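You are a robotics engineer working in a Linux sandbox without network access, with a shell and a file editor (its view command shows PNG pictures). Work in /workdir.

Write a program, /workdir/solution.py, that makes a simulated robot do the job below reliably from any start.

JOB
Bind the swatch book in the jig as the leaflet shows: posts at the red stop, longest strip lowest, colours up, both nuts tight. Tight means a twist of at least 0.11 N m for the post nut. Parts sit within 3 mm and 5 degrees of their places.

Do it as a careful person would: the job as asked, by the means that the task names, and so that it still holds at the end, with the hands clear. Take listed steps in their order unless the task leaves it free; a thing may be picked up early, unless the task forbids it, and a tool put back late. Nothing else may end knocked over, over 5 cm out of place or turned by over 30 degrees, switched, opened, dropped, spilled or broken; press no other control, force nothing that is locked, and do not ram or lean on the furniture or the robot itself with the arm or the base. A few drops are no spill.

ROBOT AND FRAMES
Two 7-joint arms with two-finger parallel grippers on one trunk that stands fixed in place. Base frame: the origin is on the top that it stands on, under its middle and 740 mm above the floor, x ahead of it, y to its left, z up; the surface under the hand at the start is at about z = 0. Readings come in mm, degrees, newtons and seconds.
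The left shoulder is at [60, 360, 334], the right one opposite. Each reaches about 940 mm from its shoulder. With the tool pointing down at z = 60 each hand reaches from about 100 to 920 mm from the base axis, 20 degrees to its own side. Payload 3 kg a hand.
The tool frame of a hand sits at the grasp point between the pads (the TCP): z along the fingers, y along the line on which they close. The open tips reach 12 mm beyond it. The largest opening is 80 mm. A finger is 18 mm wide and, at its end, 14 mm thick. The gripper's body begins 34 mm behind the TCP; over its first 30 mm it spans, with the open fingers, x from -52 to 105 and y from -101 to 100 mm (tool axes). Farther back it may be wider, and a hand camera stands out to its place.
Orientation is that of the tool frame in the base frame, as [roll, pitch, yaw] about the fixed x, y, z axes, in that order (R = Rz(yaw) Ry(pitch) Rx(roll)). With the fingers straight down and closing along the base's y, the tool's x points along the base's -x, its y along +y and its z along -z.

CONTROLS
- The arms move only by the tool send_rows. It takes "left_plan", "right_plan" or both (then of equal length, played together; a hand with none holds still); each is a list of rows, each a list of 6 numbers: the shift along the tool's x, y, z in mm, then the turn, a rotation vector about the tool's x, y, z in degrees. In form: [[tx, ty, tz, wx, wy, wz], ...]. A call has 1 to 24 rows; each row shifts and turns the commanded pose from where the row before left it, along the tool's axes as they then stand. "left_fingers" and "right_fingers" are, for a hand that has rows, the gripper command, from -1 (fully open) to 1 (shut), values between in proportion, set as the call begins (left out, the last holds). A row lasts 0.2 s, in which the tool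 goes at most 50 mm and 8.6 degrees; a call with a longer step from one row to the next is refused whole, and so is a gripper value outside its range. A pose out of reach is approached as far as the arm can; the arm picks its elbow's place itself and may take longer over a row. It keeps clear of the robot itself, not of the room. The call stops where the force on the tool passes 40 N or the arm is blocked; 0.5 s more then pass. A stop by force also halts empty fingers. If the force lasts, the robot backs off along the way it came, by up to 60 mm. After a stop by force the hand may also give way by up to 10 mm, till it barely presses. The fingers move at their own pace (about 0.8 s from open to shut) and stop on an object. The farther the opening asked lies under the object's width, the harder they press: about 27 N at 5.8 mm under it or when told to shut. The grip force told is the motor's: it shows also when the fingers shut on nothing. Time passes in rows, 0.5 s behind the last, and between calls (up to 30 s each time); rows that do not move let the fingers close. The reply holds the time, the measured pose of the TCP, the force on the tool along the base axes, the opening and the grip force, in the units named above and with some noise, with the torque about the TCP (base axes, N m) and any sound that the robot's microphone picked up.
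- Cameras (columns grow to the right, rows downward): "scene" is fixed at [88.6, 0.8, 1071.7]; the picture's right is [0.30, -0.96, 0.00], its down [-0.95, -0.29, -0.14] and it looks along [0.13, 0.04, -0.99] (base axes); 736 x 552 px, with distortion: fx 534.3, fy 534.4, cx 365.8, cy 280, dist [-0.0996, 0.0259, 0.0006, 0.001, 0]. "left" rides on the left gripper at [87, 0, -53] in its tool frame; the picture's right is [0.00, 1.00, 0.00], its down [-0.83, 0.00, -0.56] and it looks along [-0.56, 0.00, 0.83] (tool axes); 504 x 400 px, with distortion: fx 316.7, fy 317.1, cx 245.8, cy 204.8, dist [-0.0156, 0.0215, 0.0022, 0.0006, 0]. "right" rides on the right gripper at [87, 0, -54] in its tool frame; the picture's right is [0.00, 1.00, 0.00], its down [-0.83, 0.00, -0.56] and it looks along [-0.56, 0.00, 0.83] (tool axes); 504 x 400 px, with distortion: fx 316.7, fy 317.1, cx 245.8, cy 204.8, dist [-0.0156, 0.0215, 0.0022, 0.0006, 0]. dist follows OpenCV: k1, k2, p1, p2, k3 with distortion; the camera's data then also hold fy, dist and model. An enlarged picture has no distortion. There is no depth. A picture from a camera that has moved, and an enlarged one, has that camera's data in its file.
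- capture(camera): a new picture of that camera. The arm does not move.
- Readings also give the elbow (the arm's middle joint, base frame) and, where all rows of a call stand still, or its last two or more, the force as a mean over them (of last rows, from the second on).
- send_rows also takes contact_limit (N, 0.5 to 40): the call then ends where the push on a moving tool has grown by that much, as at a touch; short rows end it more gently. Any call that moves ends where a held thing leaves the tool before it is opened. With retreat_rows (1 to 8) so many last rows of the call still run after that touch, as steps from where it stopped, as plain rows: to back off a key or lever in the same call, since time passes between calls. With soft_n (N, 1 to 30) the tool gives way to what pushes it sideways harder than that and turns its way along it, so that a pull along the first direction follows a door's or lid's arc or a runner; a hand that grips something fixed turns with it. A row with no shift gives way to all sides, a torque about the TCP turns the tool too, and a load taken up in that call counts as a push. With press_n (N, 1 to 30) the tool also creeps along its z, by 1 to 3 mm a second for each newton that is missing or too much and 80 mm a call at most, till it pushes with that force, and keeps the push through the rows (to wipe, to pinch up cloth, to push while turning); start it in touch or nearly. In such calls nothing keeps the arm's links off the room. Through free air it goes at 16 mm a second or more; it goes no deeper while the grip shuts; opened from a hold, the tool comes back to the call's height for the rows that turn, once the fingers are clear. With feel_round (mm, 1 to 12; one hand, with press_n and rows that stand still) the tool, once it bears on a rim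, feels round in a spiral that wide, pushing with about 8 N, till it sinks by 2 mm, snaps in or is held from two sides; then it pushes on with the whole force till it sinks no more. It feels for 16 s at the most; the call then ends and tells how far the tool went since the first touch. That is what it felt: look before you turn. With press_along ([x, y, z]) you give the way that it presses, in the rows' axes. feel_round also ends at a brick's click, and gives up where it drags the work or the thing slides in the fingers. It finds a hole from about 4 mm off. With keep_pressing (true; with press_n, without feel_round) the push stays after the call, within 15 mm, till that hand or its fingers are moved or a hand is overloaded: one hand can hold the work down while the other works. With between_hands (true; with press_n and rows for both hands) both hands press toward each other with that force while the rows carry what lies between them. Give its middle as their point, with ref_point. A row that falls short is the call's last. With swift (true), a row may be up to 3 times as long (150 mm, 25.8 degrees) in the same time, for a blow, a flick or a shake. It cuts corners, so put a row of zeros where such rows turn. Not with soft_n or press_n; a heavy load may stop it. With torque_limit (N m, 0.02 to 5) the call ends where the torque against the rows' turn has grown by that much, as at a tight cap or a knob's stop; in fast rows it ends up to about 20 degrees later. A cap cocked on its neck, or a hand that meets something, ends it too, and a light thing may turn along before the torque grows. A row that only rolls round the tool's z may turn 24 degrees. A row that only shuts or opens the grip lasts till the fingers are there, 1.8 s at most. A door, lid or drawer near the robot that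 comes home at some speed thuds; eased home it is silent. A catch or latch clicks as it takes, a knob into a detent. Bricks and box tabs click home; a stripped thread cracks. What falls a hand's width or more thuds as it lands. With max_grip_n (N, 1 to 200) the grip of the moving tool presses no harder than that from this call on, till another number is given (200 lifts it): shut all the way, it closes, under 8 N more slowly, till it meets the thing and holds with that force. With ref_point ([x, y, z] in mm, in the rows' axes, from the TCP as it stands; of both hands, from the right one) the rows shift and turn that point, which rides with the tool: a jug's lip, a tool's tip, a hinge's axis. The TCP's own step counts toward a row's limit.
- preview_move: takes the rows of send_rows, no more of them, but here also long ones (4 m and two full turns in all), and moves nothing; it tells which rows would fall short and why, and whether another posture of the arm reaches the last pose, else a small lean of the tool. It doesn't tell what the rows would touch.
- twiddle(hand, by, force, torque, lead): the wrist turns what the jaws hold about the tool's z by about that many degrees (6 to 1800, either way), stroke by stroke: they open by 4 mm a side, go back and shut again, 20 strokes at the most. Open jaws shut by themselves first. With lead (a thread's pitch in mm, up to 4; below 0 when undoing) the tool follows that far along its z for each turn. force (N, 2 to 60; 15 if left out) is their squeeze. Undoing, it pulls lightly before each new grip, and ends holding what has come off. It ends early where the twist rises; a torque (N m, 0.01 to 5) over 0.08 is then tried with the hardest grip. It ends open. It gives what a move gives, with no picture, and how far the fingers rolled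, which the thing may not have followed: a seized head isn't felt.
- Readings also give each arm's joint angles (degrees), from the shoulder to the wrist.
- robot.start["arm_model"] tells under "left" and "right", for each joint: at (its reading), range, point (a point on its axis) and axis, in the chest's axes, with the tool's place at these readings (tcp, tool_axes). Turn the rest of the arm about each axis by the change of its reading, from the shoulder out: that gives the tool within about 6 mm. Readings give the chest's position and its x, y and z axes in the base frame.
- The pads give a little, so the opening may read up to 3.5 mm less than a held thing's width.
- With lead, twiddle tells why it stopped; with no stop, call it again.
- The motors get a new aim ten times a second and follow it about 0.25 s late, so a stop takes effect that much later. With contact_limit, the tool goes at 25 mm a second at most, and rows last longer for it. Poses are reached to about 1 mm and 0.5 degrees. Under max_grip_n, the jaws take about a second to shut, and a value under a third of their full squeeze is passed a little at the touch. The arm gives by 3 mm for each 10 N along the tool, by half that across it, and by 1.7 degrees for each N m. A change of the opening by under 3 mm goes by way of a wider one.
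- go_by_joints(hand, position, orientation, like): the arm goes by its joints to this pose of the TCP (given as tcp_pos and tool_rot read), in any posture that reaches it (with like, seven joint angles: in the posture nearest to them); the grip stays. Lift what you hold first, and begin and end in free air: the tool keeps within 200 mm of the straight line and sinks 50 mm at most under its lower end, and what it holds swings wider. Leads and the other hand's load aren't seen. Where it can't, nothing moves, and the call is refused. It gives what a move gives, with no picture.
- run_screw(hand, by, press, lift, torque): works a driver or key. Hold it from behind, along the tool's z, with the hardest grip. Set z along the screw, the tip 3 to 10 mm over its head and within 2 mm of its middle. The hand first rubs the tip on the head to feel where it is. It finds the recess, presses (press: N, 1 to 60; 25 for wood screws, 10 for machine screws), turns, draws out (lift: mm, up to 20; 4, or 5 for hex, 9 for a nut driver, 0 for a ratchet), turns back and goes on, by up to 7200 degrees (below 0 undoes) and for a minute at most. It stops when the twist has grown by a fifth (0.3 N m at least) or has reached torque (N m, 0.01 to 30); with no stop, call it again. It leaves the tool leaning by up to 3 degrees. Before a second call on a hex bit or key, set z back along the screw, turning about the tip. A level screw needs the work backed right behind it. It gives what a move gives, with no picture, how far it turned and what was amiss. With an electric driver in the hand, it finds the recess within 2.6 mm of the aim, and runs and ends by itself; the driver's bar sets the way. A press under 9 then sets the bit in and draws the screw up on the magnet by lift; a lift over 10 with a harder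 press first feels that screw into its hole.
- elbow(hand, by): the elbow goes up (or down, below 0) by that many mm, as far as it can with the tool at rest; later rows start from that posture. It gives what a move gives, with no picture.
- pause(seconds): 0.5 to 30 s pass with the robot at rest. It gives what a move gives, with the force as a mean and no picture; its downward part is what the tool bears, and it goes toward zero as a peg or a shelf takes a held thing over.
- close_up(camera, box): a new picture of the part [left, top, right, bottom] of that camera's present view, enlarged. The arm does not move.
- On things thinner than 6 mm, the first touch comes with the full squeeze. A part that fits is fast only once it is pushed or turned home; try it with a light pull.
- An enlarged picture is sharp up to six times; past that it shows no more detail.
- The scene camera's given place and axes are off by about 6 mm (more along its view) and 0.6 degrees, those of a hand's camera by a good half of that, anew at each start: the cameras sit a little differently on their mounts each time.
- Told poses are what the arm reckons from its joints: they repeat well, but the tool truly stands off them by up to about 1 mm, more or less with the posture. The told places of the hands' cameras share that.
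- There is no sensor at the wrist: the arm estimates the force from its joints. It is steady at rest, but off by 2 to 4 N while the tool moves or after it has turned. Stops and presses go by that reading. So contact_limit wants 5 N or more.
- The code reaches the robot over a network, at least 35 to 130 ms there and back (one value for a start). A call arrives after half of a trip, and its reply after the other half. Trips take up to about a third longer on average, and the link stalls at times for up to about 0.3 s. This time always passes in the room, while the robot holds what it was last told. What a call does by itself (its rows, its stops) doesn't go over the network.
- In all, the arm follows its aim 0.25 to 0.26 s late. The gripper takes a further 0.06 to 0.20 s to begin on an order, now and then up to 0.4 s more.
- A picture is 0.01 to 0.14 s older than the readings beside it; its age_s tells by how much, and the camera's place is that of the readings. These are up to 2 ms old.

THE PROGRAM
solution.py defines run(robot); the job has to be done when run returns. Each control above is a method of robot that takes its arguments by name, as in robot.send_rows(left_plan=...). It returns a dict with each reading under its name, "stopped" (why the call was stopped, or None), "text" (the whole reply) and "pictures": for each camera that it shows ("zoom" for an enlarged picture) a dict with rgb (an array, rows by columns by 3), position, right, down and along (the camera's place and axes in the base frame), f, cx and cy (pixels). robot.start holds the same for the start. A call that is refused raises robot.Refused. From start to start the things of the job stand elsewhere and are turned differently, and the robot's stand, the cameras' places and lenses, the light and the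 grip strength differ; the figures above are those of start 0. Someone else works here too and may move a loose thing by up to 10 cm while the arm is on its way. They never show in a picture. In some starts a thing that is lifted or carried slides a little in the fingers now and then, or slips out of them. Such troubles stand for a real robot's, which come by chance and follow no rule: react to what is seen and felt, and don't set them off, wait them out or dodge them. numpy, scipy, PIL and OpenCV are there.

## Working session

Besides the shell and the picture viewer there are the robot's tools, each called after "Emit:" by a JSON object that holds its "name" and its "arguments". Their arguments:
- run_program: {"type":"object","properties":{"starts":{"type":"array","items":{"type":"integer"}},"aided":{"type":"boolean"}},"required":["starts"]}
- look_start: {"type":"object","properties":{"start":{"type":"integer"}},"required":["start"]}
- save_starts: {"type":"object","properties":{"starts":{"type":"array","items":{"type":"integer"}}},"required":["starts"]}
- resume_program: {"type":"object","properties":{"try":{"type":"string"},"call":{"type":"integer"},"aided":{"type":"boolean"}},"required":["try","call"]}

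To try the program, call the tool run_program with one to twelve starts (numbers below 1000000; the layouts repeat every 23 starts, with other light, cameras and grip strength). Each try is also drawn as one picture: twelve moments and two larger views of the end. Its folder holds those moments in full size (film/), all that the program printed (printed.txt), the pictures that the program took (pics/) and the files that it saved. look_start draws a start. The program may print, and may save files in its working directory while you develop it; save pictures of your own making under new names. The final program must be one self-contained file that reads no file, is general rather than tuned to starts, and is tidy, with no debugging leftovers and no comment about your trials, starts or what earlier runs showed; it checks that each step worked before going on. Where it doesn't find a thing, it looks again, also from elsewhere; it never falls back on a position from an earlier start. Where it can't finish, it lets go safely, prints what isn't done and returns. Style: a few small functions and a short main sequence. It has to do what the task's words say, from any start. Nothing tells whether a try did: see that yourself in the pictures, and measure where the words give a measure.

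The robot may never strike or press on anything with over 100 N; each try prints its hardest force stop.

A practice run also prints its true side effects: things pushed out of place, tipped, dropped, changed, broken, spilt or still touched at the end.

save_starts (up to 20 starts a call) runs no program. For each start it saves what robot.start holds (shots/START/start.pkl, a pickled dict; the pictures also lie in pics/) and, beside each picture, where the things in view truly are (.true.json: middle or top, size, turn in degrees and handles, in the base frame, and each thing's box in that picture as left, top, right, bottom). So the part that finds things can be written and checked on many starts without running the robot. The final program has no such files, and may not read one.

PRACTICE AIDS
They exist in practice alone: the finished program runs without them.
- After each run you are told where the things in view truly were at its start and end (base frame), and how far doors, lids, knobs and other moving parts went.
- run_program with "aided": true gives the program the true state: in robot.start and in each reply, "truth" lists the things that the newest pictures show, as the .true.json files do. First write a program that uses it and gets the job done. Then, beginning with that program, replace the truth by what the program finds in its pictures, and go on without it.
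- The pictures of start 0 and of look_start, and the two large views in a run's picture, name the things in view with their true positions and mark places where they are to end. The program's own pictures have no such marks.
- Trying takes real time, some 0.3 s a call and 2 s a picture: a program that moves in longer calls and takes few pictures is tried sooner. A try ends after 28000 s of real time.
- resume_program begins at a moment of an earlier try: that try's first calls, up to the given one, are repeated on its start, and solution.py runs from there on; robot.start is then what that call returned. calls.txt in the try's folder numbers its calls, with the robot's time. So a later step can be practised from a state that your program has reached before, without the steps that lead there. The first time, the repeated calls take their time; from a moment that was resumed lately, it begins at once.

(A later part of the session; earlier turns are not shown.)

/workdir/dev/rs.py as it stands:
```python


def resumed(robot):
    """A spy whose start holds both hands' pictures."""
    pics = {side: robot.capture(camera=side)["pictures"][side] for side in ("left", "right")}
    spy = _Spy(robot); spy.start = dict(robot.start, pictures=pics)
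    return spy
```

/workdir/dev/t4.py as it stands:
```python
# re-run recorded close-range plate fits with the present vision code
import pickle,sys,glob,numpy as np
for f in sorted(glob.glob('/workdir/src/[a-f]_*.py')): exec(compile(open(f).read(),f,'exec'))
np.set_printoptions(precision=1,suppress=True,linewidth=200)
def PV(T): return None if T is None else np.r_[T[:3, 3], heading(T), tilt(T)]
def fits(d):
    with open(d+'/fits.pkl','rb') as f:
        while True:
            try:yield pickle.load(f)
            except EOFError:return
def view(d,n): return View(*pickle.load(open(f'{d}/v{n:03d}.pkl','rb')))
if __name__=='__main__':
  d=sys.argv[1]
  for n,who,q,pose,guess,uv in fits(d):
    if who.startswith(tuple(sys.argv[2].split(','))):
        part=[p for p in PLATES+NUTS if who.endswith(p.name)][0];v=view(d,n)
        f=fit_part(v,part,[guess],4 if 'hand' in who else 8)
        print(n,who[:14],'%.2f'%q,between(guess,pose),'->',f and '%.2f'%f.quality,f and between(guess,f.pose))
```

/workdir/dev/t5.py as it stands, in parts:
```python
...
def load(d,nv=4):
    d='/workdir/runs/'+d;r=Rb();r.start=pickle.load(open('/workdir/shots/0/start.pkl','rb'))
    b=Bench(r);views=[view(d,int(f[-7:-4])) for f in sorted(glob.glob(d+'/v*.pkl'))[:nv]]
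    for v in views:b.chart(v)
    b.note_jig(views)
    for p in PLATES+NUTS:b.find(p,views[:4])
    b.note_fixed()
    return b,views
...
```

```bash
cd /workdir; cat dev/lg.sh dev/xr.sh dev/hooks.py; ls runs | tail -30; cat dev/t5.py | head -60
```

```text
#!/bin/bash
# lg.sh rundir from to [width] [exclude-regex]: log lines by call number, compacted
awk -v a=$2 -v b=$3 '{n=substr($1,2)+0; if(n>=a&&n<=b)print}' /workdir/runs/$1/log.txt | grep -vE "${5:-ease<}" | sed -E "s/^\[([0-9]+) [0-9]+s\]/\1/; s/the commanded pose now lies[^\"']*//; s/the force on the tool changed by as much as was asked/LIMIT/; s/, / /g; s/ +/ /g; s/\[ /[/g; s/<bind//; s/'s line as far along as the tool got//; s/(right|left) hand out of reach approached as far as the arm can/SHORT/; s/(<[a-z_]+)(<[a-z_]+)+/\1/; s/'contact_limit': /cl/; s/'stops so far[^']*'//; s/ F \[[^]]*\]//; s/go_by_joints it found no way there; nothing moved/gj noway/" | cut -c1-${4:-220}
#!/bin/sh
# xr.sh N [extra]: builds a solution that resumes with N parts already bound
cd /workdir; N=$1; shift; cat > /tmp/xr.py <<F


_bi = Bench.__init__
def _binit(self, robot):
    _bi(self, robot); self.bound = (PLATES + NUTS)[:$N]
Bench.__init__ = _binit
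def run(robot):
    _run(resumed(robot))
F
dev/mkd.sh dev/rs.py /tmp/xr.py "$@"

# ---- practice-only logging
import pickle as _pk, sys as _sys, time as _time
np.set_printoptions(precision=2, suppress=True, linewidth=220)
_LOG = open('log.txt', 'w'); _N = [0]; _T = [0]
def dbg(*a):
    print(f'[{_N[0]} {_T[0]:.0f}s]', *a, file=_LOG, flush=True)
def PV(T): return None if T is None else np.r_[T[:3, 3], heading(T), np.degrees(np.arccos(np.clip(T[2, 2], -1, 1)))]
class _Spy:
    def __init__(s, r): s._r = r; s.start = r.start; s.Refused = r.Refused
    def __getattr__(s, n):
        def f(**k):
            _N[0] += 1
            fr = _sys._getframe(1); who = []
            while fr and len(who) < 4: who.append(fr.f_code.co_name); fr = fr.f_back
            try: r = getattr(s._r, n)(**k)
            except s._r.Refused as e:
                dbg('  REFUSED', n, e); raise
            _T[0] = r.get('t', _T[0])
            h = k.get('hand') or ('left' if 'left_plan' in k else 'right')
            if n == 'preview_move': dbg('  preview', h, r['text'][:230])
            elif n in ('close_up', 'capture'):
                s.truth = r.get('truth')
                if s.truth: print(_N[0], [(t['name'][:4] + str(max(t['size'])), t.get('centre'), t.get('yaw'), t.get('tilt')) for t in s.truth if t['name'] in ('back cover', 'front cover', 'colour strip', 'post nut')], file=open('truth.txt', 'a'))
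            else:
                extra = [l for l in r['text'].split('\n') if not l.startswith(('t:', 'left_', 'right_', 'chest', 'left joints', 'right joints'))]
                dbg('  ', '<'.join(w for w in who if w not in ('move', '_run', 'run', 'g', '<genexpr>', '<module>')), h[0], r[h + '_tcp_pos'], r[h + '_tool_rot'], 'F', r[h + '_ft_force'], 'w', r[h + '_gripper_width'], 'q', [round(q) for q in r[h + '_joint angles']], {a: b for a, b in k.items() if not a.endswith(('plan', 'fingers')) and a not in ('hand', 'position', 'orientation', 'like')} or '', extra or '', 'STOP' if r.get('stopped') else '')
            return r
        return f
_vi = View.__init__
def _vinit(self, picture, camera, balance, fingers):
    _vi(self, picture, camera, balance, fingers); self.n = _N[0]
    _pk.dump((picture, camera, balance, fingers), open(f'v{_N[0]:03d}.pkl', 'wb'))
View.__init__ = _vinit
_fo = fit_outline; _bf = best_fit; _deep = [0]; _FITS = open('fits.pkl', 'wb')
def _note(view, outline, fit, guess):
    if fit.pose is None: return
    fr = _sys._getframe(2); who = fr.f_code.co_name
    if who == 'fit_nut': return
    if who == '<genexpr>' and fr.f_back.f_code.co_name == 'fit_part':
        who = _CALLER.f_code.co_name + ' ' + fr.f_locals['part'].name + ' UNDER' * (fr.f_locals['part'].paint == 'underside')
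        if who.startswith('find_part') and fit.quality < .55: return
        if who.startswith('sight') and _CALLER.f_locals['part'].name != fr.f_locals['part'].name: return
    dbg('  FIT', who, 'view', view.n, PV(fit.pose), 'q %.2f' % fit.quality, 'moved', between(guess, fit.pose) if guess is not None else '')
    _pk.dump((view.n, who, fit.quality, fit.pose, guess, np.vstack([view.project(apply(fit.pose, e[:, :3])) for e, _ in outline(apply(inverse(fit.pose), view.camera[:3, 3]))])), _FITS); _FITS.flush()
def fit_outline(view, outline, guess, *a):
    fit = _fo(view, outline, guess, *a)
    if not _deep[0]: _note(view, outline, fit, guess)
    return fit
def best_fit(view, outline, guesses, *a):
    guesses = list(guesses)
    _deep[0] += 1; fit = _bf(view, outline, guesses, *a); _deep[0] -= 1
    _note(view, outline, fit, guesses[0] if guesses else None); return fit
_fp = fit_part
def fit_part(view, part, guesses, *a, **k):
    if _sys._getframe(1).f_code.co_name != 'fit_part': _fp.__globals__['_CALLER'] = _sys._getframe(1)
    fit = _fp(view, part, guesses, *a, **k)
    if part in NUTS and fit: (lambda: _note(view, nut_outline, fit, guesses[0]))()
    return fit
def _show(x):
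    if isinstance(x, np.ndarray): return str(PV(x)) if x.shape == (4, 4) else str(x)
    if isinstance(x, Arm): return x.side + str(x.posture)
    if isinstance(x, Part): return x.name
    if isinstance(x, (float, np.floating)): return '%.1f' % x
    if isinstance(x, tuple): return '(' + ' '.join(map(_show, x)) + ')'
    return '' if isinstance(x, (Bench, View, list)) else str(x)
def _trace(name):
    f = globals()[name]
    def g(*a, **k):
        if _sys._getframe(1).f_code.co_name in ('free_spot', 'clearing'): return f(*a, **k)
        if name == 'bind': dbg('=====', a[1].name)
        r = f(*a, **k); dbg('>>', name, *[_show(x) for x in a if isinstance(x, (Arm, Part))], '->', _show(r)); return r
    globals()[name] = g
for _n in 'bind choose pick free_spot set_down look_at_book lay_in_jig thread screw_on try_nut turn_tight slide clearing tipping tip_over make_room lay_flat flattening hand_over'.split():
    if _n in globals(): _trace(_n)
_run = run
def run(robot):
    t = _time.process_time()
    try: _run(_Spy(robot))
    finally: dbg('cpu', _time.process_time() - t)
044_start25
044_start26
044_start27
044_start31
044_start33
044_start34
044_start46
044_start55
045_start55
046_start55
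047_start55
048_start55
049_start28
049_start30
049_start37
049_start44
049_start47
049_start52
049_start58
049_start78
052_start58
053_start58
054_start101
054_start36
054_start41
054_start43
054_start45
054_start62
054_start63
054_start67
# offline survey from a run's recorded views
import sys;sys.path.insert(0,'/workdir/dev')
exec(open('/workdir/dev/t4.py').read().split("if __name__")[0])
import re,os,time
class Rb: pass
def load(d,nv=4):
    d='/workdir/runs/'+d;r=Rb();r.start=pickle.load(open('/workdir/shots/0/start.pkl','rb'))
    b=Bench(r);views=[view(d,int(f[-7:-4])) for f in sorted(glob.glob(d+'/v*.pkl'))[:nv]]
    for v in views:b.chart(v)
    b.note_jig(views)
    for p in PLATES+NUTS:b.find(p,views[:4])
    b.note_fixed()
    return b,views
if __name__=='__main__':
  for d in sys.argv[1:]:
    b,views=load(d);lf=b.leaflets();lf=lf[lf[:,2]==0]
    print('==',d,PV(b.jig),'leaf',lf[::8,:2].astype(int).tolist())
    for p in PLATES+NUTS:
        if p not in b.loose:print('  missing',p.name);continue
        t=time.time();c,a,g=choose(b,p,b.loose[p])
        tool=grasp(p,b.loose[p],g) if a else None
        print('  ',p.name[:6],PV(b.loose[p]).round().astype(int),round(c,1),a and a.side[0],g and tuple(g[:4]),a and set(a.postures(tool,raised(tool))),a and 'tilt %.0f'%tilt(tool))
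        del b.loose[p];b.bound.append(p)
```

```bash
cd /workdir; python dev/sm.py 054_start101 | tail -50; grep -n "=====" runs/054_start101/log.txt
```

```text
054_start101 | bac@0:l-1 pur@49:l0,setdown69,l0 blu@96:l0,setdown121,l0 tea@148:l1,setdown173,l0 gre@200:l0,STOP218,LOST223,l0 yel@265:r0,setdown289,l0 ora@319:l0,setdown342,l0 red@369:l1,setdown395,l0 fro@425:slide446,make_room446,l-1,setdown474,l0 fir@504:l0,STOP527,LOST527,l1,T2192 sec@614:l0,STOP642,SCREW_ON642,setdown646,l-1,STOP669,STOP674,short676,STOP677,SCREW_ON677,setdown681,l-1,STOP696.. | end 1217 190.0
1:[0 0s] ===== back cover
152:[49 130s] ===== purple strip
224:[96 204s] ===== blue strip
300:[148 279s] ===== teal strip
376:[200 362s] ===== green strip
463:[265 464s] ===== yellow strip
542:[319 557s] ===== orange strip
616:[369 636s] ===== red strip
696:[425 722s] ===== front cover
806:[504 870s] ===== first nut
931:[614 1423s] ===== second nut
```

```bash
cd /workdir; dev/lg.sh 054_start101 614 720 230 "zzzz"
```

```text
614 FIT fit_part view 614 [219.73 422.67 43.31 0. 0. ] q 0.79 moved [-0.24 0.46 0.31 -0. -0. 0. ]
614 >> bind first nut -> None
614 ===== second nut
614 >> choose second nut -> (9.8 left1 (11.7 210 0 -2 23.4 0))
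615 glide<change_posture l [305.3 277.4 108.1] [-179.7 0.2 -82.4] w 79.9 q [-49 22 81 156 130 -30 -6] 
616 glide<change_posture l [219.1 166.7 125.0] [179.7 -0.1 141.1] w 79.9 q [-27 23 91 157 132 -33 -112] 
617 swing<change_posture l [325.7 89.9 97.7] [-174.3 14.6 141.9] w 79.9 q [13 7 44 161 66 -4 -49] 
618 swing<change_posture l [285.9 90.9 134.6] [-179.8 0.0 143.0] w 79.9 q [49 -9 2 165 1 24 12] 
619 glide<travel l [329.9 128.1 89.8] [-179.9 0.1 30.1] w 79.9 q [50 2 -9 164 1 15 -110] 
620 FIT fit_part view 620 [330.42 129.86 -0.14 -0. 0.01] q 0.82 moved [1.08 1. 0.14 0. -0.01 -0. ]
620 >> choose second nut -> (9.0 left0 (11.7 210 0 -2 23.4 0))
621 pick<fetch l [330.6 130.5 41.8] [-179.9 0.1 30.1] w 35.6 q [46 13 -4 162 9 5 -116] 
622 FIT fit_part view 622 [330.47 129.83 0.2 0. 0.02] q 0.82 moved [0.06 -0.02 0.35 0.02 0. 0. ]
623 ease<pick l [330.2 129.7 41.6] [179.6 -0.2 30.1] w 35.6 q [46 13 -4 162 9 4 -116] 
624 ease<pick l [330.3 129.7 37.8] [-179.6 -0.4 29.6] w 35.6 q [48 14 -5 162 8 5 -115] 
625 ease<pick l [330.1 129.8 36.9] [-179.9 0.1 30.1] w 35.6 q [46 14 -3 162 9 4 -116] 
626 ease<pick l [330.7 129.7 34.1] [-179.9 0.1 30.1] w 35.6 q [45 15 -2 161 9 4 -116] 
627 pick<fetch l [331.2 130.0 13.5] [179.7 -0.2 30.1] w 35.6 q [43 20 0 160 10 0 -117] {cl8} 
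628 fingers<pick l [331.2 130.0 13.5] [179.7 -0.2 30.1] w 23.0 q [43 20 0 160 10 0 -117] 
629 pick<fetch l [330.7 129.4 43.8] [179.7 -0.2 30.1] w 23.0 q [48 12 -5 162 10 5 -117] 
630 FIT fit_part view 630 [330.34 129. 30.75 0. 0.01] q 0.87 moved [0.36 -0.23 0.24 -0. -0. 0. ]
630 >> pick left0 second nut -> [-0.56 0.1 13.05 -149.9 179.63]
631 glide<change_posture l [287.0 91.9 135.2] [-180.0 0.4 26.7] w 23.0 q [56 -9 -7 165 -2 24 -103] 
632 swing<change_posture l [303.6 59.0 133.7] [172.1 -7.4 29.4] w 23.0 q [68 -5 -20 163 -30 14 -75] 
633 swing<change_posture l [288.9 34.5 126.9] [163.9 -7.2 30.2] w 23.0 q [63 0 -17 161 -59 3 -47] 
634 swing<change_posture l [253.8 37.9 116.8] [161.2 -2.6 28.4] w 23.0 q [91 4 -48 158 -90 -6 -17] 
635 swing<change_posture l [222.6 86.3 110.8] [167.1 2.3 27.0] w 23.0 q [109 9 -67 156 -120 -17 13] 
636 swing<change_posture l [222.5 168.8 125.1] [179.8 -0.1 28.5] w 23.0 q [125 14 -85 154 -148 -28 40] 
637 glide<travel l [260.1 320.8 90.5] [179.8 0.0 30.4] w 23.0 q [74 9 -74 162 -150 -17 1] 
638 FIT fit_part view 638 [259.65 320.55 77.4 0.3 0.22] q 0.83 moved [-0.04 0.15 -0.05 0. 0. -0. ]
638 FIT note_book view 638 [220.49 350.76 19. 90.02 0. ] q 0.83 moved [0.55 -0.48 -0. 0. 0. -0.01]
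638 FIT note_book view 638 [220.47 350.76 18.98 90.02 0. ] q 0.83 moved [0.01 0.02 -0.02 0. 0. 0. ]
638 >> look_at_book left-1 second nut -> [-0.52 -0.05 13.1 -149.9 179.63]
639 ease<screw_on l [221.5 369.9 70.3] [179.9 -0.4 30.3] w 23.0 q [45 5 -63 170 -149 -9 -19] 
640 ease<screw_on l [221.1 371.8 70.1] [179.7 0.1 29.8] w 23.0 q [41 5 -62 170 -147 -9 -23] 
641 ease<screw_on l [220.5 371.3 69.9] [179.5 -0.4 30.1] w 23.0 q [42 5 -62 170 -148 -8 -21] 
642 ease<screw_on l [220.5 371.4 69.9] [179.5 -0.4 30.2] w 23.0 q [42 5 -62 170 -148 -8 -21] [ "stopped in row 1 (left hand): the arm was blocked (arm near the robot's body); the commanded pose is now the measured one"] STOP
642 >> screw_on left-1 second nut -> False
642 >> free_spot left-1 second nut -> [300. 460. 0. -0. 0.]
643 glide<travel l [300.4 460.6 21.2] [179.5 -0.4 30.2] w 23.0 q [-20 21 -18 156 -120 -8 -67] [] 
644 set_down<deliver l [300.7 460.2 14.2] [179.5 -0.4 30.2] w 23.0 q [-26 22 -12 155 -121 -6 -66] {cl8} [] 
645 fingers<let_go l [300.6 460.1 13.9] [179.5 -0.4 30.2] w 45.9 q [-26 22 -12 155 -121 -6 -66] [] 
646 lift<let_go l [300.2 459.8 90.0] [179.5 -0.4 30.2] w 45.9 q [27 16 -61 154 -139 -23 -41] [] 
646 >> set_down left-1 second nut -> None
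647 lift<deliver l [300.2 459.8 89.9] [179.5 -0.4 30.2] w 79.9 q [27 16 -61 154 -139 -23 -41] [] 
648 FIT fit_part view 648 [300.49 460.16 0.06 0. 0.02] q 0.78 moved [0.49 0.16 0.06 0.02 0. 0. ]
648 >> choose second nut -> (13.7 left-1 (11.7 210 0 -2 23.4 0))
649 glide<travel l [300.8 460.5 89.8] [179.9 -0.2 29.7] w 79.9 q [27 17 -61 153 -140 -23 -41] [] 
650 FIT fit_part view 650 [300.62 460.1 0.13 -0. 0.02] q 0.80 moved [0.13 -0.06 0.07 0.02 -0.01 -0. ]
650 >> choose second nut -> (13.7 left-1 (11.7 210 0 -2 23.4 0))
651 pick<fetch l [299.8 460.0 42.3] [-179.6 0.1 30.0] w 35.9 q [4 21 -40 156 -123 -15 -60] [] 
652 FIT fit_part view 652 [300.5 460.13 0.44 0. 0.01] q 0.80 moved [-0.12 0.03 0.31 0.01 -0. 0. ]
653 ease<pick l [301.7 459.7 41.2] [179.7 0.1 29.9] w 35.9 q [2 20 -38 156 -122 -15 -62] [] 
654 ease<pick l [299.7 460.7 38.8] [179.8 0.1 30.0] w 35.9 q [0 20 -37 156 -122 -15 -63] [] 
655 ease<pick l [300.5 460.0 36.4] [-179.9 -0.3 30.0] w 35.9 q [-2 20 -35 156 -120 -13 -64] [] 
656 ease<pick l [300.9 460.0 34.2] [-179.8 0.2 30.0] w 35.9 q [-2 21 -35 156 -120 -14 -64] [] 
657 pick<fetch l [300.4 460.4 14.5] [179.9 -0.1 30.1] w 35.9 q [-23 22 -15 156 -118 -6 -70] {cl8} [] 
658 fingers<pick l [300.5 460.4 14.4] [179.8 -0.1 30.1] w 22.7 q [-23 22 -15 156 -118 -6 -69] [] 
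659 pick<fetch l [300.8 460.5 44.2] [179.8 -0.1 30.1] w 22.7 q [4 20 -41 156 -122 -16 -62] [] 
660 FIT fit_part view 660 [300.76 460.46 30.42 -0. 0.01] q 0.91 moved [-0.04 0.24 0.19 -0. 0. -0. ]
660 >> pick left-1 second nut -> [-0.07 -0.04 13.78 -149.9 179.77]
661 glide<travel l [261.4 320.0 89.7] [179.8 0.0 30.1] w 22.7 q [76 10 -77 163 -144 -18 -5] [] 
662 FIT fit_part view 662 [261.22 319.93 75.78 -0. 0.1 ] q 0.82 moved [-0.13 -0.02 -0.14 -0. 0. -0. ]
662 FIT note_book view 662 [220.61 350.67 19. 90.02 0. ] q 0.80 moved [-0.09 -0.14 -0. 0. 0. -0. ]
662 FIT note_book view 662 [220.59 350.65 18.97 90.02 0. ] q 0.83 moved [-0.01 0.02 -0.02 0. 0. 0. ]
662 >> look_at_book left-1 second nut -> [-0.2 -0.08 13.92 -149.9 179.77]
663 ease<screw_on l [220.6 371.5 70.1] [179.8 -0.1 30.1] w 22.7 q [43 5 -62 170 -148 -9 -22] [] 
664 ease<screw_on l [220.4 370.3 70.1] [179.9 -0.1 30.1] w 22.7 q [43 5 -62 170 -148 -9 -21] [] 
665 ease<screw_on l [220.5 370.4 70.2] [179.8 -0.1 30.1] w 22.7 q [43 5 -62 170 -148 -9 -21] [] 
666 ease<screw_on l [221.5 371.9 68.9] [179.8 -0.1 30.0] w 22.7 q [41 6 -61 170 -146 -9 -24] [] 
667 screw_on<deliver l [222.0 375.5 67.4] [-179.9 -0.5 26.9] w 22.7 q [38 6 -59 170 -146 -8 -28] {cl5.5} [ "stopped in row 5 (left hand): LIMIT; "] STOP
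668 FIT fit_part view 668 [222.07 375.38 53.5 -3.2 0.51] q 0.82 moved [0.19 -0.16 0.02 0. 0. 0. ]
669 screw_on<deliver l [221.8 376.5 67.2] [-179.8 -0.4 27.1] w 22.7 q [38 6 -60 170 -146 -8 -28] [ "stopped in row 1 (left hand): the arm was blocked (arm near the robot's body); the commanded pose is now the measured one"] STOP
670 ease<screw_on l [222.0 371.2 71.1] [179.8 0.0 30.2] w 22.7 q [44 5 -64 170 -148 -10 -20] [] 
671 ease<screw_on l [222.2 371.3 71.1] [179.8 0.0 30.1] w 22.7 q [44 5 -64 169 -148 -10 -20] [] 
672 ease<screw_on l [222.2 371.3 71.1] [179.8 0.0 30.1] w 22.7 q [44 5 -64 169 -148 -10 -20] [] 
673 ease<screw_on l [221.8 373.1 69.2] [179.7 -0.7 30.0] w 22.7 q [42 5 -62 170 -147 -8 -23] [] 
674 screw_on<deliver l [221.6 373.2 69.4] [179.8 -0.5 30.1] w 22.7 q [42 5 -62 170 -147 -8 -23] {cl5.5} [ "stopped in row 2 (left hand): the arm was blocked (arm near the robot's body); the commanded pose is now the measured one"]
675 FIT fit_part view 675 [221.71 373.15 55.56 0. 0.39] q 0.82 moved [0. 0.13 0.06 -0. 0.01 0. ]
676 screw_on<deliver l [221.6 373.2 69.4] [179.8 -0.5 30.1] w 22.7 q [42 5 -62 170 -147 -8 -23] ["SHORT: row 1 (row 1: the arm would meet the robot's body; short by 8.0 mm and 0.0 degrees)" ] 
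677 ease<screw_on l [221.7 373.2 69.4] [179.8 -0.5 30.1] w 22.7 q [42 5 -62 170 -147 -8 -23] [ "stopped in row 1 (left hand): the arm was blocked (arm near the robot's body); the commanded pose is now the measured one"] STOP
677 >> screw_on left-1 second nut -> False
677 >> free_spot left-1 second nut -> [300. 460. 0. -0. 0.]
678 glide<travel l [300.7 460.0 21.7] [179.9 -0.6 30.1] w 22.7 q [-19 21 -18 155 -124 -8 -62] [] 
679 set_down<deliver l [299.0 459.2 14.2] [179.8 -0.4 30.0] w 22.7 q [-25 22 -13 155 -125 -6 -62] {cl8} [] 
680 fingers<let_go l [299.0 459.2 14.1] [179.8 -0.4 30.1] w 45.9 q [-25 22 -13 155 -125 -6 -62] [] 
681 lift<let_go l [299.0 459.1 90.2] [179.7 -0.5 30.1] w 45.9 q [25 15 -58 154 -143 -22 -37] [] 
681 >> set_down left-1 second nut -> None
682 lift<deliver l [299.0 459.2 90.1] [179.7 -0.5 30.1] w 79.9 q [25 15 -58 154 -143 -22 -37] [] 
683 FIT fit_part view 683 [299.07 459.51 0.1 -0. 0.02] q 0.77 moved [-0.93 -0.49 0.1 0.01 -0.01 -0. ]
683 >> choose second nut -> (14.1 left-1 (11.7 210 0 -2 23.4 0))
684 glide<travel l [299.4 460.1 89.8] [179.9 0.2 30.1] w 79.9 q [25 16 -58 153 -143 -23 -37] [] 
685 FIT fit_part view 685 [299.08 459.59 0.16 -0. 0.02] q 0.80 moved [0.01 0.08 0.06 0.01 -0.02 -0. ]
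685 >> choose second nut -> (14.1 left-1 (11.7 210 0 -2 23.4 0))
686 pick<fetch l [298.9 459.1 42.1] [-179.7 -0.1 29.9] w 35.1 q [2 20 -37 155 -126 -14 -57] [] 
687 FIT fit_part view 687 [299.32 459.31 0.39 0. 0.01] q 0.78 moved [0.25 -0.28 0.23 0.01 0.01 0. ]
688 ease<pick l [298.9 459.5 41.5] [179.8 0.3 29.8] w 35.1 q [0 20 -36 155 -126 -15 -58] [] 
689 ease<pick l [299.9 459.8 38.5] [-179.9 -0.2 30.4] w 35.1 q [-2 20 -34 155 -125 -14 -59] [] 
690 ease<pick l [299.4 459.0 36.3] [-179.9 -0.1 29.8] w 35.1 q [-3 20 -33 156 -124 -13 -60] [] 
691 ease<pick l [299.6 459.3 34.6] [179.8 0.2 29.9] w 35.1 q [-4 21 -32 155 -124 -13 -60] [] 
692 pick<fetch l [299.0 459.0 15.1] [-179.8 -0.1 29.8] w 35.1 q [-21 22 -16 156 -121 -7 -65] {cl8} [] 
693 fingers<pick l [299.1 459.0 14.9] [-179.8 -0.1 29.8] w 22.7 q [-21 22 -16 156 -121 -7 -65] [] 
694 pick<fetch l [299.1 459.6 45.3] [179.9 -0.2 29.9] w 22.7 q [3 20 -39 156 -125 -15 -58] [] 
695 FIT fit_part view 695 [299.31 459.52 30.82 0.1 0.31] q 0.85 moved [-0.07 -0.34 0.03 0. 0. -0. ]
695 >> pick left-1 second nut -> [0.09 0.15 14.48 -150.2 179.78]
696 glide<travel l [261.5 320.5 88.7] [-179.8 -0.1 30.2] w 0.0 q [73 10 -73 162 -147 -17 -1] [ 'stopped in row 10 (left hand): the held thing left the tool; the commanded pose is now the measured one'] STOP
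696 >> look_at_book left-1 second nut -> None
697 lift<deliver l [261.4 320.2 89.9] [-179.9 -0.1 30.1] w 78.0 q [74 10 -74 162 -148 -18 0] [] 
698 FIT fit_part view 698 [310.57 396.78 11.57 -172.12 90. ] q 0.58 moved [15.57 1.78 11.57 123.2 8.48 -123.19]
698 FIT fit_part view 698 [294.42 390.92 31.17 5.61 90.02] q 0.51 moved [-10.58 -1.58 11.17 -4.41 89.95 4.41]
699 glide<change_posture l [218.9 552.7 125.9] [179.7 0.1 129.0] w 79.7 q [28 22 -92 157 -134 -32 24] [] 
700 swing<change_posture l [327.7 628.8 100.3] [165.1 -5.6 129.7] w 79.7 q [-12 6 -44 161 -66 -4 -40] [] 
701 swing<change_posture l [285.8 629.6 134.8] [179.8 -0.2 126.8] w 79.7 q [-50 -9 0 165 0 24 -103] [] 
702 glide<travel l [360.3 641.6 440.3] [-179.6 -26.9 179.7] w 79.7 q [-58 -14 20 116 -12 99 -39] [] 
704 glide<travel l [362.0 330.3 439.2] [-179.9 -27.0 -179.7] w 79.7 q [-44 -37 37 127 14 110 -16] [] 
706 glide<travel l [239.6 671.7 301.1] [179.7 0.0 -120.1] w 79.7 q [-75 -33 15 154 9 58 -8] [] 
707 glide<travel r [346.9 -48.8 425.0] [-179.7 -24.4 173.9] w 79.9 q [-35 -33 59 116 37 106 22] [] 
708 glide<travel r [359.7 20.2 439.4] [-179.9 -26.8 179.8] w 79.9 q [-47 -20 79 102 33 105 30] [] 
710 lift<glide r [359.8 20.1 439.3] [-179.9 -26.8 179.8] w 79.9 q [-47 -20 79 102 33 105 30] [] 
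711 swing<straighten r [360.1 20.4 439.7] [-179.8 -26.8 179.8] w 79.9 q [-12 -3 54 104 20 98 41] [] 
712 swing<straighten r [359.7 19.8 439.1] [-179.9 -26.8 179.8] w 79.9 q [15 -2 28 104 19 98 42] [] 
713 swing<straighten r [359.6 19.6 439.8] [-179.9 -26.7 179.8] w 79.9 q [36 -2 7 104 18 98 43] [] 
714 swing<straighten r [360.0 20.3 439.5] [-179.9 -26.7 179.8] w 79.9 q [36 -2 7 104 18 98 43] [] 
715 glide<travel r [359.9 -290.3 440.3] [-179.8 -27.0 179.7] w 79.9 q [22 -28 -10 128 2 106 15] [] 
716 FIT fit_part view 703 [208.36 400.65 -0. -0. 0. ] q 0.88 moved [0.86 3.15 -0. 0. 0. -0. ]
716 FIT fit_part view 703 [307.59 394.71 11.58 -177.54 90. ] q 0.77 moved [12.59 -0.29 11.58 126.03 2.71 -126.03]
716 FIT fit_part view 703 [587.48 280.59 11.59 88.39 90. ] q 0.53 moved [-0.02 -14.41 11.59 -68.1 70.03 68.1 ]
716 FIT fit_part view 705 [297.12 392.94 0. -0. 0. ] q 0.65 moved [2.12 -2.06 0. 0. -0. -0. ]
716 FIT fit_part view 705 [597.82 479.43 11.54 85.12 90. ] q 0.70 moved [-4.68 -13.07 11.54 -65.68 71.52 65.68]
716 FIT fit_part view 705 [598.81 481.03 11.53 -116.07 90. ] q 0.58 moved [1.31 11.03 11.53 88. 54.92 -88. ]
716 FIT fit_part view 709 [287.32 391.2 11.58 -4.97 90. ] q 0.78 moved [-10.18 -1.3 11.58 3.91 89.94 -3.91]
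716 FIT fit_part view 709 [504.24 -364.72 11.57 90.41 90. ] q 0.65 moved [-3.26 -12.22 11.57 -69.59 69.09 69.59]
716 FIT fit_part view 709 [162.06 -176.47 11.61 82.51 89.99] q 0.57 moved [2.06 -6.47 11.61 -63.73 72.65 63.74]
716 FIT fit_part view 709 [401.72 -177.26 11.63 97.01 89.99] q 0.62 moved [-3.28 -9.76 11.63 -74.41 65.81 74.42]
716 FIT fit_part view 716 [156.21 -669.28 11.59 118.95 90. ] q 0.57 moved [3.71 -9.28 11.59 -90.01 53.07 90. ]
716 FIT fit_part view 716 [388.06 -167.57 11.58 3.6 90. ] q 0.52 moved [-16.94 -2.57 11.58 -2.83 89.97 2.83]
716 >> choose second nut -> (inf None None)
717 glide<travel r [240.5 -672.0 299.2] [179.9 -0.2 120.3] w 79.9 q [-17 -41 -41 153 -29 64 23] [] 
718 glide<change_posture l [287.6 629.4 135.3] [-179.7 0.0 -117.0] w 79.7 q [-71 -10 24 165 10 24 6] [] 
719 swing<change_posture l [273.9 684.1 123.4] [-174.1 18.8 -117.6] w 79.7 q [-82 2 39 159 81 -1 -64] [] 
720 swing<change_posture l [222.5 550.5 125.8] [-180.0 0.2 -118.8] w 79.7 q [-126 16 87 155 146 -29 -127] [] 
```

```bash
cd /workdir; nproc; for d in runs/054_* runs/053_* runs/052_*; do echo $d $(ls -l --time-style=+%H:%M -tr $d/pics | sed -n '2p;$p' | awk '{print $6}') $(stat -c %y $d/log.txt | cut -c12-16) $(tail -1 $d/calls.txt | cut -c1-60); done; python - <<'E'
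import pickle
s=pickle.load(open('/workdir/shots/0/start.pkl','rb'))
print(s['arm_model']['left']['range'])
E
dev/lg.sh 054_start101 545 613 200 "zzzz" | head -50
```

```text
2
runs/054_start101 00:00 00:00 20:59 1212 2370.8 s send_rows
runs/054_start36 00:00 00:00 20:22 450 1042.8 s send_rows
runs/054_start41 00:00 00:00 20:34 519 1221.7 s send_rows
runs/054_start43 00:00 00:00 20:49 811 1863.0 s send_rows
runs/054_start45 00:00 00:00 20:36 583 1335.1 s send_rows
runs/054_start62 00:00 00:00 20:31 480 1189.2 s send_rows
runs/054_start63 00:00 00:00 20:30 482 1173.5 s send_rows
runs/054_start67 00:00 00:00 20:23 752 1581.2 s send_rows
runs/053_start58 00:00 00:00 19:34 210 521.1 s send_rows
runs/052_start58 00:00 00:00 18:59 201 598.7 s send_rows
[[-164.0, 164.0], [-99.0, 99.0], [-164.0, 164.0], [6.0, 174.0], [-164.0, 164.0], [-33.0, 179.0], [-209.0, 119.0]]
545 ease<screw_on l [219.6 422.1 72.8] [179.9 0.5 -0.1] w 23.0 q [-60 6 50 166 155 -11 13] 
546 ease<screw_on l [219.4 422.1 70.6] [179.9 0.5 -0.2] w 23.0 q [-58 6 48 166 154 -11 16] 
547 ease<screw_on l [219.9 422.7 69.2] [179.9 0.5 0.4] w 23.0 q [-56 7 47 166 152 -10 18] 
548 screw_on<deliver l [219.8 422.4 62.6] [-179.9 0.3 -0.1] w 23.0 q [-46 7 40 168 146 -9 28] {cl5.5} ["stopped in row 11 (left hand): LIMIT; "] STOP
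549 FIT fit_part view 549 [220.36 422.34 48.65 60. 0.22] q 0.88 moved [0.07 -0.15 0.07 0. 0.01 -0. ]
550 turn_tight<screw_on l [219.7 421.6 62.5] [-179.5 0.1 34.9] w 37.3 q [-36 7 28 166 154 -8 51] {'by': 15 'force': 15 'torque': 0.16 'lead': 1.0} ['fingers rolled: 15.0' 'strokes: 1'] 
551 turn_tight<screw_on l [220.1 422.5 62.2] [-179.8 0.2 64.8] w 37.3 q [-34 7 20 165 164 -9 67] 
552 turn_tight<screw_on l [220.3 422.4 61.7] [-180.0 -0.1 29.7] w 37.3 q [-40 7 31 167 153 -8 48] {'by': 75 'force': 15 'torque': 0.16 'lead': 1.0} ['fingers rolled: 75.0' 'strokes: 2'] 
553 turn_tight<screw_on l [220.2 422.3 62.5] [-179.9 0.2 60.1] w 37.3 q [-35 7 22 165 162 -9 64] 
554 turn_tight<screw_on l [220.4 422.4 62.3] [-179.8 0.1 34.7] w 36.2 q [-39 7 30 166 154 -8 51] {'by': 75 'force': 15 'torque': 0.16 'lead': 1.0} ['fingers rolled: 75.0' 'strokes: 2'] 
555 turn_tight<screw_on l [219.8 422.5 61.6] [-180.0 0.1 64.6] w 36.2 q [-34 7 20 165 163 -8 68] 
556 turn_tight<screw_on l [218.9 422.3 61.4] [-179.7 0.0 29.6] w 37.5 q [-38 7 30 167 151 -8 50] {'by': 75 'force': 15 'torque': 0.16 'lead': 1.0} ['fingers rolled: 75.0' 'strokes: 2'] 
557 turn_tight<screw_on l [219.2 422.5 62.6] [179.9 0.0 59.7] w 37.5 q [-36 7 23 166 162 -8 65] 
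558 turn_tight<screw_on l [219.7 421.9 62.6] [180.0 0.3 34.5] w 36.2 q [-42 7 32 166 154 -9 50] {'by': 75 'force': 15 'torque': 0.16 'lead': 1.0} ['fingers rolled: 75.0' 'strokes: 2'] 
559 turn_tight<screw_on l [219.5 422.2 61.8] [179.8 -0.1 64.7] w 36.2 q [-33 7 20 166 162 -8 69] 
560 turn_tight<screw_on l [219.6 422.2 61.8] [179.9 -0.1 29.3] w 36.7 q [-41 7 32 167 151 -8 49] {'by': 75 'force': 15 'torque': 0.16 'lead': 1.0} ['fingers rolled: 75.0' 'strokes: 2'] 
561 turn_tight<screw_on l [219.9 422.3 61.2] [179.9 0.1 59.4] w 36.7 q [-35 8 23 165 160 -8 66] 
562 turn_tight<screw_on l [219.7 421.3 60.7] [-179.9 0.0 34.3] w 37.5 q [-38 7 30 167 152 -8 54] {'by': 75 'force': 15 'torque': 0.16 'lead': 1.0} ['fingers rolled: 75.0' 'strokes: 2'] 
563 turn_tight<screw_on l [219.8 423.4 62.8] [-179.9 0.3 64.3] w 37.5 q [-36 7 23 165 162 -9 68] 
564 turn_tight<screw_on l [220.3 422.8 62.9] [-179.7 0.0 39.7] w 36.5 q [-39 7 30 166 154 -8 56] {'by': 75 'force': 15 'torque': 0.16 'lead': 1.0} ['fingers rolled: 75.0' 'strokes: 2'] 
565 turn_tight<screw_on l [220.2 423.0 62.4] [179.8 -0.1 54.4] w 36.5 q [-37 7 26 166 158 -8 64] 
566 turn_tight<screw_on l [220.1 423.3 62.3] [179.9 -0.2 19.2] w 37.3 q [-45 7 38 168 148 -8 43] {'by': 75 'force': 15 'torque': 0.16 'lead': 1.0} ['fingers rolled: 75.0' 'strokes: 2'] 
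567 turn_tight<screw_on l [219.9 423.2 61.9] [179.9 -0.1 64.6] w 37.3 q [-35 7 22 166 161 -8 70] 
568 turn_tight<screw_on l [219.6 422.0 61.2] [179.9 -0.2 39.4] w 37.5 q [-38 7 30 167 153 -8 57] {'by': 75 'force': 15 'torque': 0.16 'lead': 1.0} ['fingers rolled: 75.0' 'strokes: 2'] 
569 turn_tight<screw_on l [219.7 423.2 62.7] [179.9 0.3 54.4] w 37.5 q [-40 7 27 166 159 -9 63] 
570 turn_tight<screw_on l [220.3 422.4 61.6] [180.0 0.3 29.3] w 37.3 q [-42 8 34 167 150 -8 50] {'by': 75 'force': 15 'torque': 0.16 'lead': 1.0} ['fingers rolled: 75.0' 'strokes: 2'] 
571 turn_tight<screw_on l [219.4 422.2 63.2] [-179.9 0.1 59.2] w 37.3 q [-37 7 25 166 160 -9 67] 
572 turn_tight<screw_on l [220.0 422.5 63.9] [-179.9 0.2 34.4] w 37.5 q [-43 7 34 166 153 -9 51] {'by': 75 'force': 15 'torque': 0.16 'lead': 1.0} ['fingers rolled: 75.0' 'strokes: 2'] 
573 turn_tight<screw_on l [219.9 422.3 61.8] [-179.9 0.1 64.6] w 37.5 q [-35 7 22 165 161 -8 71] 
574 turn_tight<screw_on l [219.7 422.3 62.3] [-179.7 0.1 29.4] w 37.3 q [-41 7 34 167 150 -8 51] {'by': 75 'force': 15 'torque': 0.16 'lead': 1.0} ['fingers rolled: 75.0' 'strokes: 2'] 
575 turn_tight<screw_on l [220.1 422.4 61.8] [179.9 -0.1 59.5] w 37.3 q [-36 7 24 166 159 -8 69] 
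576 turn_tight<screw_on l [219.4 422.9 63.1] [-180.0 0.1 34.1] w 37.3 q [-43 7 34 167 152 -8 52] {'by': 75 'force': 15 'torque': 0.16 'lead': 1.0} ['fingers rolled: 75.0' 'strokes: 2'] 
577 turn_tight<screw_on l [220.3 422.6 62.6] [-179.9 0.1 64.2] w 37.3 q [-36 7 23 165 160 -8 71] 
578 turn_tight<screw_on l [220.5 423.9 63.0] [-179.7 -0.2 39.2] w 37.5 q [-39 7 31 166 152 -8 58] {'by': 75 'force': 15 'torque': 0.16 'lead': 1.0} ['fingers rolled: 75.0' 'strokes: 2'] 
579 turn_tight<screw_on l [219.6 421.5 62.5] [179.8 0.2 54.2] w 37.5 q [-40 7 28 166 158 -8 64] 
580 turn_tight<screw_on l [220.4 421.7 63.1] [179.9 0.5 19.3] w 37.5 q [-48 8 40 167 149 -9 42] {'by': 75 'force': 15 'torque': 0.16 'lead': 1.0} ['fingers rolled: 75.0' 'strokes: 2'] 
581 turn_tight<screw_on l [220.1 422.1 62.6] [179.8 -0.1 64.6] w 37.5 q [-36 7 24 166 161 -8 71] 
582 turn_tight<screw_on l [219.9 422.1 63.8] [-179.7 -0.5 29.6] w 36.5 q [-41 6 34 167 150 -8 52] {'by': 75 'force': 15 'torque': 0.16 'lead': 1.0} ['fingers rolled: 75.0' 'strokes: 2'] 
583 turn_tight<screw_on l [220.1 422.5 62.5] [179.7 -0.2 59.6] w 36.5 q [-37 7 25 166 159 -8 68] 
584 turn_tight<screw_on l [220.7 422.7 63.3] [-180.0 0.0 34.6] w 36.5 q [-43 7 34 166 152 -9 53] {'by': 75 'force': 15 'torque': 0.16 'lead': 1.0} ['fingers rolled: 75.0' 'strokes: 2'] 
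585 turn_tight<screw_on l [219.6 422.4 61.8] [-180.0 0.0 64.6] w 36.5 q [-35 7 23 166 160 -8 72] 
586 turn_tight<screw_on l [219.8 422.9 62.7] [-179.8 0.1 29.5] w 36.7 q [-43 7 35 167 150 -8 51] {'by': 75 'force': 15 'torque': 0.16 'lead': 1.0} ['fingers rolled: 75.0' 'strokes: 2'] 
587 turn_tight<screw_on l [219.9 422.2 61.3] [179.8 -0.2 59.7] w 36.7 q [-35 7 24 166 158 -8 70] 
588 turn_tight<screw_on l [220.6 422.0 62.1] [-179.9 -0.3 34.5] w 37.5 q [-40 7 32 167 150 -8 56] {'by': 75 'force': 15 'torque': 0.16 'lead': 1.0} ['fingers rolled: 75.0' 'strokes: 2'] 
589 turn_tight<screw_on l [219.8 422.6 62.9] [180.0 0.0 64.6] w 37.5 q [-36 7 24 166 160 -8 72] 
590 turn_tight<screw_on l [219.8 422.9 63.8] [-179.8 -0.2 29.2] w 37.3 q [-44 7 36 167 151 -8 50] {'by': 75 'force': 15 'torque': 0.16 'lead': 1.0} ['fingers rolled: 75.0' 'strokes: 2'] 
591 turn_tight<screw_on l [219.9 422.6 61.8] [-179.8 0.2 59.8] w 37.3 q [-37 8 25 166 159 -8 69] 
592 turn_tight<screw_on l [220.0 422.8 62.9] [-179.9 0.1 34.6] w 37.5 q [-43 7 34 167 152 -9 53] {'by': 75 'force': 15 'torque': 0.16 'lead': 1.0} ['fingers rolled: 75.0' 'strokes: 2'] 
593 turn_tight<screw_on l [219.8 422.5 62.0] [-179.9 0.1 64.4] w 37.5 q [-36 7 23 166 160 -8 72] 
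594 turn_tight<screw_on l [219.1 422.4 63.2] [-179.6 0.2 29.2] w 37.0 q [-43 7 35 167 150 -9 51] {'by': 75 'force': 15 'torque': 0.16 'lead': 1.0} ['fingers rolled: 75.0' 'strokes: 2'] 
```

```bash
cd /workdir; python dev/sm.py 054_start67 054_start45; dev/lg.sh 054_start67 335 460 170 | grep -vE "glide|swing|lift" | head -120
```

```text
054_start67 | bac@0:l0 pur@54:l0 blu@92:l0 tea@126:l-1 gre@163:l0 yel@197:l-1 ora@235:l0 red@270:l1 fro@297:l-1 fir@340:l1,STOP353,LOST353,short500,short506,short511,l1!,slide650,make_room650,l0,STOP671,LOST671,STOP683.. | end 752 185.5
054_start45 | bac@0:l0,STOP32,LOST32,l0 pur@67:l0 blu@102:l0!,l0 tea@140:l-1 gre@165:l0 yel@199:l-1,STOP218,LOST218,l0 ora@251:l0 red@286:l1 fro@312:l-1 fir@355:l0,T2162 sec@440:l0,snd459,STOP460,LOST462,l1,tip_over487,l0,T2198,T2,T2 | end 583 87.09
335 FIT in_hand front cover view 335 [269.89 443.42 50.7 90.63 0.31] q 0.91 moved [-0. -0.06 -0.05 0.12 -0.1 0.07]
335 FIT in_hand front cover view 335 [269.9 443.39 50.72 90.63 0.29] q 0.92 moved [-0.03 -0.07 -0.03 0.13 -0.08 0.07]
336 thread<deliver l [269.9 443.3 52.7] [-179.6 -0.1 -89.4] w 49.0 q [-45 14 38 161 132 -11 -50] {cl12} 
336 >> thread left1 front cover -> True
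337 fingers<let_go l [269.9 443.3 52.6] [-179.6 -0.1 -89.4] w 58.0 q [-45 14 38 161 132 -11 -50] 
340 FIT sight front cover view 340 [269.94 442.73 43.82 90.18 0.05] q 0.81 moved [-0.75 -0.27 0.97 0.05 -0.02 -0.22]
340 FIT sight front cover view 340 [269.94 442.76 43.78 90.19 0.07] q 0.81 moved [-0.72 -0.27 0.92 0.06 -0.04 -0.22]
340 >> bind front cover -> None
340 ===== first nut
340 >> choose first nut -> (6.6 left1 (11.7 60 0 -2 23.4 0))
342 FIT fit_part view 342 [361.3 238.96 0.16 0. 0.02] q 0.82 moved [-0.03 -0.09 0.12 -0. 0.02 0. ]
342 >> choose first nut -> (6.0 left1 (11.7 60 0 -2 23.4 0))
343 pick<fetch l [361.4 239.2 42.4] [-179.9 -0.4 -119.9] w 35.9 q [-12 30 45 143 124 -25 -39] 
344 FIT fit_part view 344 [360.95 238.85 0.35 -0. 0. ] q 0.87 moved [-0.36 -0.11 0.19 -0. 0. -0. ]
349 pick<fetch l [361.0 237.6 14.4] [-180.0 -0.1 -119.7] w 35.9 q [-3 32 37 143 118 -21 -31] {cl8} 
350 fingers<pick l [361.0 237.6 14.4] [-179.9 -0.1 -119.7] w 22.8 q [-3 32 37 143 118 -21 -30] 
351 pick<fetch l [360.5 237.8 44.3] [-179.9 0.1 -119.8] w 22.8 q [-12 30 45 143 124 -25 -37] 
352 FIT fit_part view 352 [361.05 238.81 30.11 -0.1 0.19] q 0.82 moved [0.57 -0.29 -0.14 -0. 0. -0. ]
352 >> pick left1 first nut -> [-1.12 0.05 14.19 60.3 179.86]
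353 >> look_at_book left1 first nut -> None
355 FIT fit_part view 355 [364.8 386.49 -0.28 0. 0.01] q 0.58 moved [2.3 -1.01 -0.28 0. 0.01 0. ]
368 FIT fit_part view 360 [360.29 388.33 0.04 0. 0. ] q 0.65 moved [0.29 -1.67 0.04 0. 0. 0. ]
368 FIT fit_part view 362 [443.42 135.08 -0.04 -0. 0.01] q 0.95 moved [-1.58 2.58 -0.04 -0. -0. -0. ]
368 FIT fit_part view 362 [350.9 391.85 11.59 -20.02 90.01] q 0.75 moved [-11.6 1.85 11.59 15.71 89.01 -15.71]
368 FIT fit_part view 366 [451.11 133.63 -0.08 -0. 0.01] q 0.87 moved [-1.39 -1.37 -0.08 0.01 -0.01 -0. ]
368 FIT fit_part view 366 [367.11 380.88 -0.02 -0. 0. ] q 0.70 moved [-7.89 -1.62 -0.02 -0. 0. -0. ]
368 FIT fit_part view 366 [567.14 -312.42 11.58 -115.43 90. ] q 0.53 moved [2.14 7.58 11.58 87.55 55.32 -87.56]
368 FIT fit_part view 368 [450.23 131.46 -0.08 -0. 0.01] q 0.98 moved [-2.27 -3.54 -0.08 0. -0.01 -0. ]
368 FIT fit_part view 368 [557.68 -472.64 0.07 -0. 0.01] q 0.63 moved [5.18 -2.64 0.07 0. 0. -0. ]
368 FIT fit_part view 368 [553.42 -336.47 11.57 66.27 89.99] q 0.65 moved [-4.08 -8.97 11.57 -51.5 78.9 51.51]
368 >> choose first nut -> (79.3 left0 (11.7 180 0 -5 23.4 12))
374 FIT fit_part view 374 [350.49 389.22 11.3 -3.79 90.01] q 0.55 moved [-14.51 1.72 11.3 2.98 89.97 -2.98]
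388 FIT fit_part view 381 [350.89 391.98 11.59 -21.76 90. ] q 0.78 moved [-11.61 1.98 11.59 17.07 88.82 -17.07]
388 FIT fit_part view 381 [444.55 135.02 -0.08 -0. 0.01] q 0.97 moved [-0.45 2.52 -0.08 -0.01 -0. -0. ]
388 FIT fit_part view 383 [445.21 134.59 -0.03 -0. 0.01] q 0.73 moved [-2.29 2.09 -0.03 -0.01 0. -0. ]
388 FIT fit_part view 383 [372.04 387.09 11.59 177.8 90. ] q 0.73 moved [12.04 -0.41 11.59 -126.17 2.42 126.17]
388 FIT fit_part view 383 [423.74 -118.63 11.53 172.32 90. ] q 0.59 moved [6.24 3.87 11.53 -123.31 8.27 123.3 ]
388 FIT fit_part view 383 [215.46 -100.16 11.54 -85.7 90. ] q 0.52 moved [2.96 19.84 11.54 66.11 71.26 -66.11]
388 FIT fit_part view 383 [386.81 -118.87 11.61 8.28 90. ] q 0.54 moved [-8.19 -1.37 11.61 -6.5 89.83 6.5 ]
388 FIT fit_part view 383 [371.79 -99.76 11.71 -87.89 90. ] q 0.52 moved [-0.71 2.74 11.71 67.73 70.26 -67.73]
388 FIT fit_part view 386 [450.12 132.11 -0.06 -0. 0.01] q 0.96 moved [2.62 -7.89 -0.06 0. 0.01 -0. ]
388 FIT fit_part view 386 [297.1 -121.73 23.19 -0. 180. ] q 0.52 moved [-0.4 -4.23 23.19 -0. -180. 0. ]
388 FIT fit_part view 388 [194.04 -605.7 11.58 1.69 90. ] q 0.73 moved [-15.96 1.8 11.58 -1.33 90. 1.33]
388 >> choose first nut -> (91.5 left0 (11.7 180 0 -5 23.4 12))
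412 FIT fit_part view 400 [231.14 -128.3 11.6 0.15 90.01] q 0.61 moved [-11.36 1.7 11.6 -0.12 90.01 0.12]
412 FIT fit_part view 400 [551.81 -498.14 11.56 -83.94 90. ] q 0.67 moved [1.81 14.36 11.56 64.8 72.04 -64.8 ]
412 FIT fit_part view 400 [443.03 -108.4 11.65 2.13 90. ] q 0.52 moved [-16.97 -0.9 11.65 -1.67 89.98 1.67]
412 FIT fit_part view 402 [449.18 132.3 -0.12 0. 0.01] q 0.97 moved [-0.82 -5.2 -0.12 0.01 -0. 0. ]
412 FIT fit_part view 402 [551.92 -517.2 11.56 84.56 90. ] q 0.74 moved [1.92 -9.7 11.56 -65.26 71.77 65.26]
412 FIT fit_part view 404 [451.67 135.54 23.11 -0. 179.98] q 0.97 moved [1.67 3.04 23.11 0. 179.98 0.02]
412 FIT fit_part view 404 [368.79 373.39 11.64 24.37 90. ] q 0.59 moved [-6.21 -1.61 11.64 -19.11 88.52 19.11]
412 FIT fit_part view 408 [444.75 135.27 -0.03 0. 0.01] q 0.82 moved [-0.25 2.77 -0.03 -0. 0.01 0. ]
412 FIT fit_part view 408 [350.71 390.15 11.59 -6.62 90. ] q 0.60 moved [-9.29 0.15 11.59 5.2 89.89 -5.2 ]
412 FIT fit_part view 410 [350.98 393.37 11.6 -27.49 90.01] q 0.70 moved [-9.02 3.37 11.6 21.56 88.12 -21.55]
412 >> choose first nut -> (129.4 left0 (11.7 180 0 -5 23.4 12))
417 FIT fit_part view 417 [364.29 374.36 11.75 87.92 90. ] q 0.52 moved [-0.71 -13.14 11.75 -67.75 70.25 67.75]
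417 FIT fit_part view 417 [370.26 385.99 8.73 -0. 0. ] q 0.52 moved [0.26 0.99 -0.27 -0. 0. -0. ]
430 FIT fit_part view 422 [368.01 401.41 11.57 -122.98 90. ] q 0.82 moved [5.51 11.41 11.57 92.78 50.39 -92.78]
430 FIT fit_part view 424 [444.19 134.93 -0.04 -0. 0.01] q 0.95 moved [-0.81 2.43 -0.04 -0.01 0. -0. ]
430 FIT fit_part view 424 [351.38 391.63 11.6 -21.82 90.01] q 0.68 moved [-11.12 4.13 11.6 17.12 88.82 -17.12]
430 FIT fit_part view 428 [366.95 381.52 -0.01 -0. 0. ] q 0.62 moved [-5.55 -0.98 -0.01 -0. -0. -0. ]
430 FIT fit_part view 428 [448.83 133.11 -0.01 -0. 0. ] q 0.78 moved [-1.17 0.61 -0.01 -0. -0. -0. ]
430 FIT fit_part view 428 [561.31 -334.25 11.56 87.53 90. ] q 0.60 moved [-3.69 -14.25 11.56 -67.46 70.44 67.46]
430 FIT fit_part view 430 [450.14 131.9 -0.06 -0. 0.01] q 0.93 moved [0.14 -3.1 -0.06 0. -0.01 -0. ]
430 FIT fit_part view 430 [555.24 -512.82 11.61 81.68 90. ] q 0.66 moved [2.74 -10.32 11.61 -63.12 73.01 63.12]
430 FIT fit_part view 430 [209.02 -612.45 0.04 -0. 0. ] q 0.52 moved [-0.98 -4.95 0.04 0. -0. -0. ]
430 FIT fit_part view 430 [553.89 -336.91 11.57 66.56 89.99] q 0.63 moved [-3.61 -9.41 11.57 -51.72 78.8 51.73]
430 >> choose first nut -> (91.6 left0 (11.7 180 0 -5 23.4 12))
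437 FIT fit_part view 437 [360.08 388.94 -0.03 0. 0.01] q 0.53 moved [-1.61 -2.74 0. 0.01 0.01 0. ]
437 >> choose first nut -> (16.3 left1 (11.7 120 0 -2 23.4 0))
439 FIT fit_part view 439 [373.06 383.2 11.63 153.49 90. ] q 0.62 moved [12.97 -5.73 11.66 -112.54 26.51 112.53]
439 >> choose first nut -> (91.5 left1 (11.7 180 0 -5 23.4 12))
444 FIT fit_part view 444 [357.52 378.7 11.64 60.03 90. ] q 0.52 moved [-5.16 -9.68 11.61 -46.75 80.91 46.75]
453 FIT fit_part view 453 [365.38 390.07 0.07 -0. 0.01] q 0.55 moved [2.07 1.32 0.03 -0.01 -0.01 -0. ]
453 >> choose first nut -> (15.1 left-1 (11.7 210 0 -2 23.4 0))
455 FIT fit_part view 455 [374.44 386.79 11.74 175.34 90. ] q 0.58 moved [9.06 -3.28 11.67 -124.89 5.09 124.9 ]
455 >> choose first nut -> (90.8 left-1 (11.7 180 0 -5 23.4 12))
```

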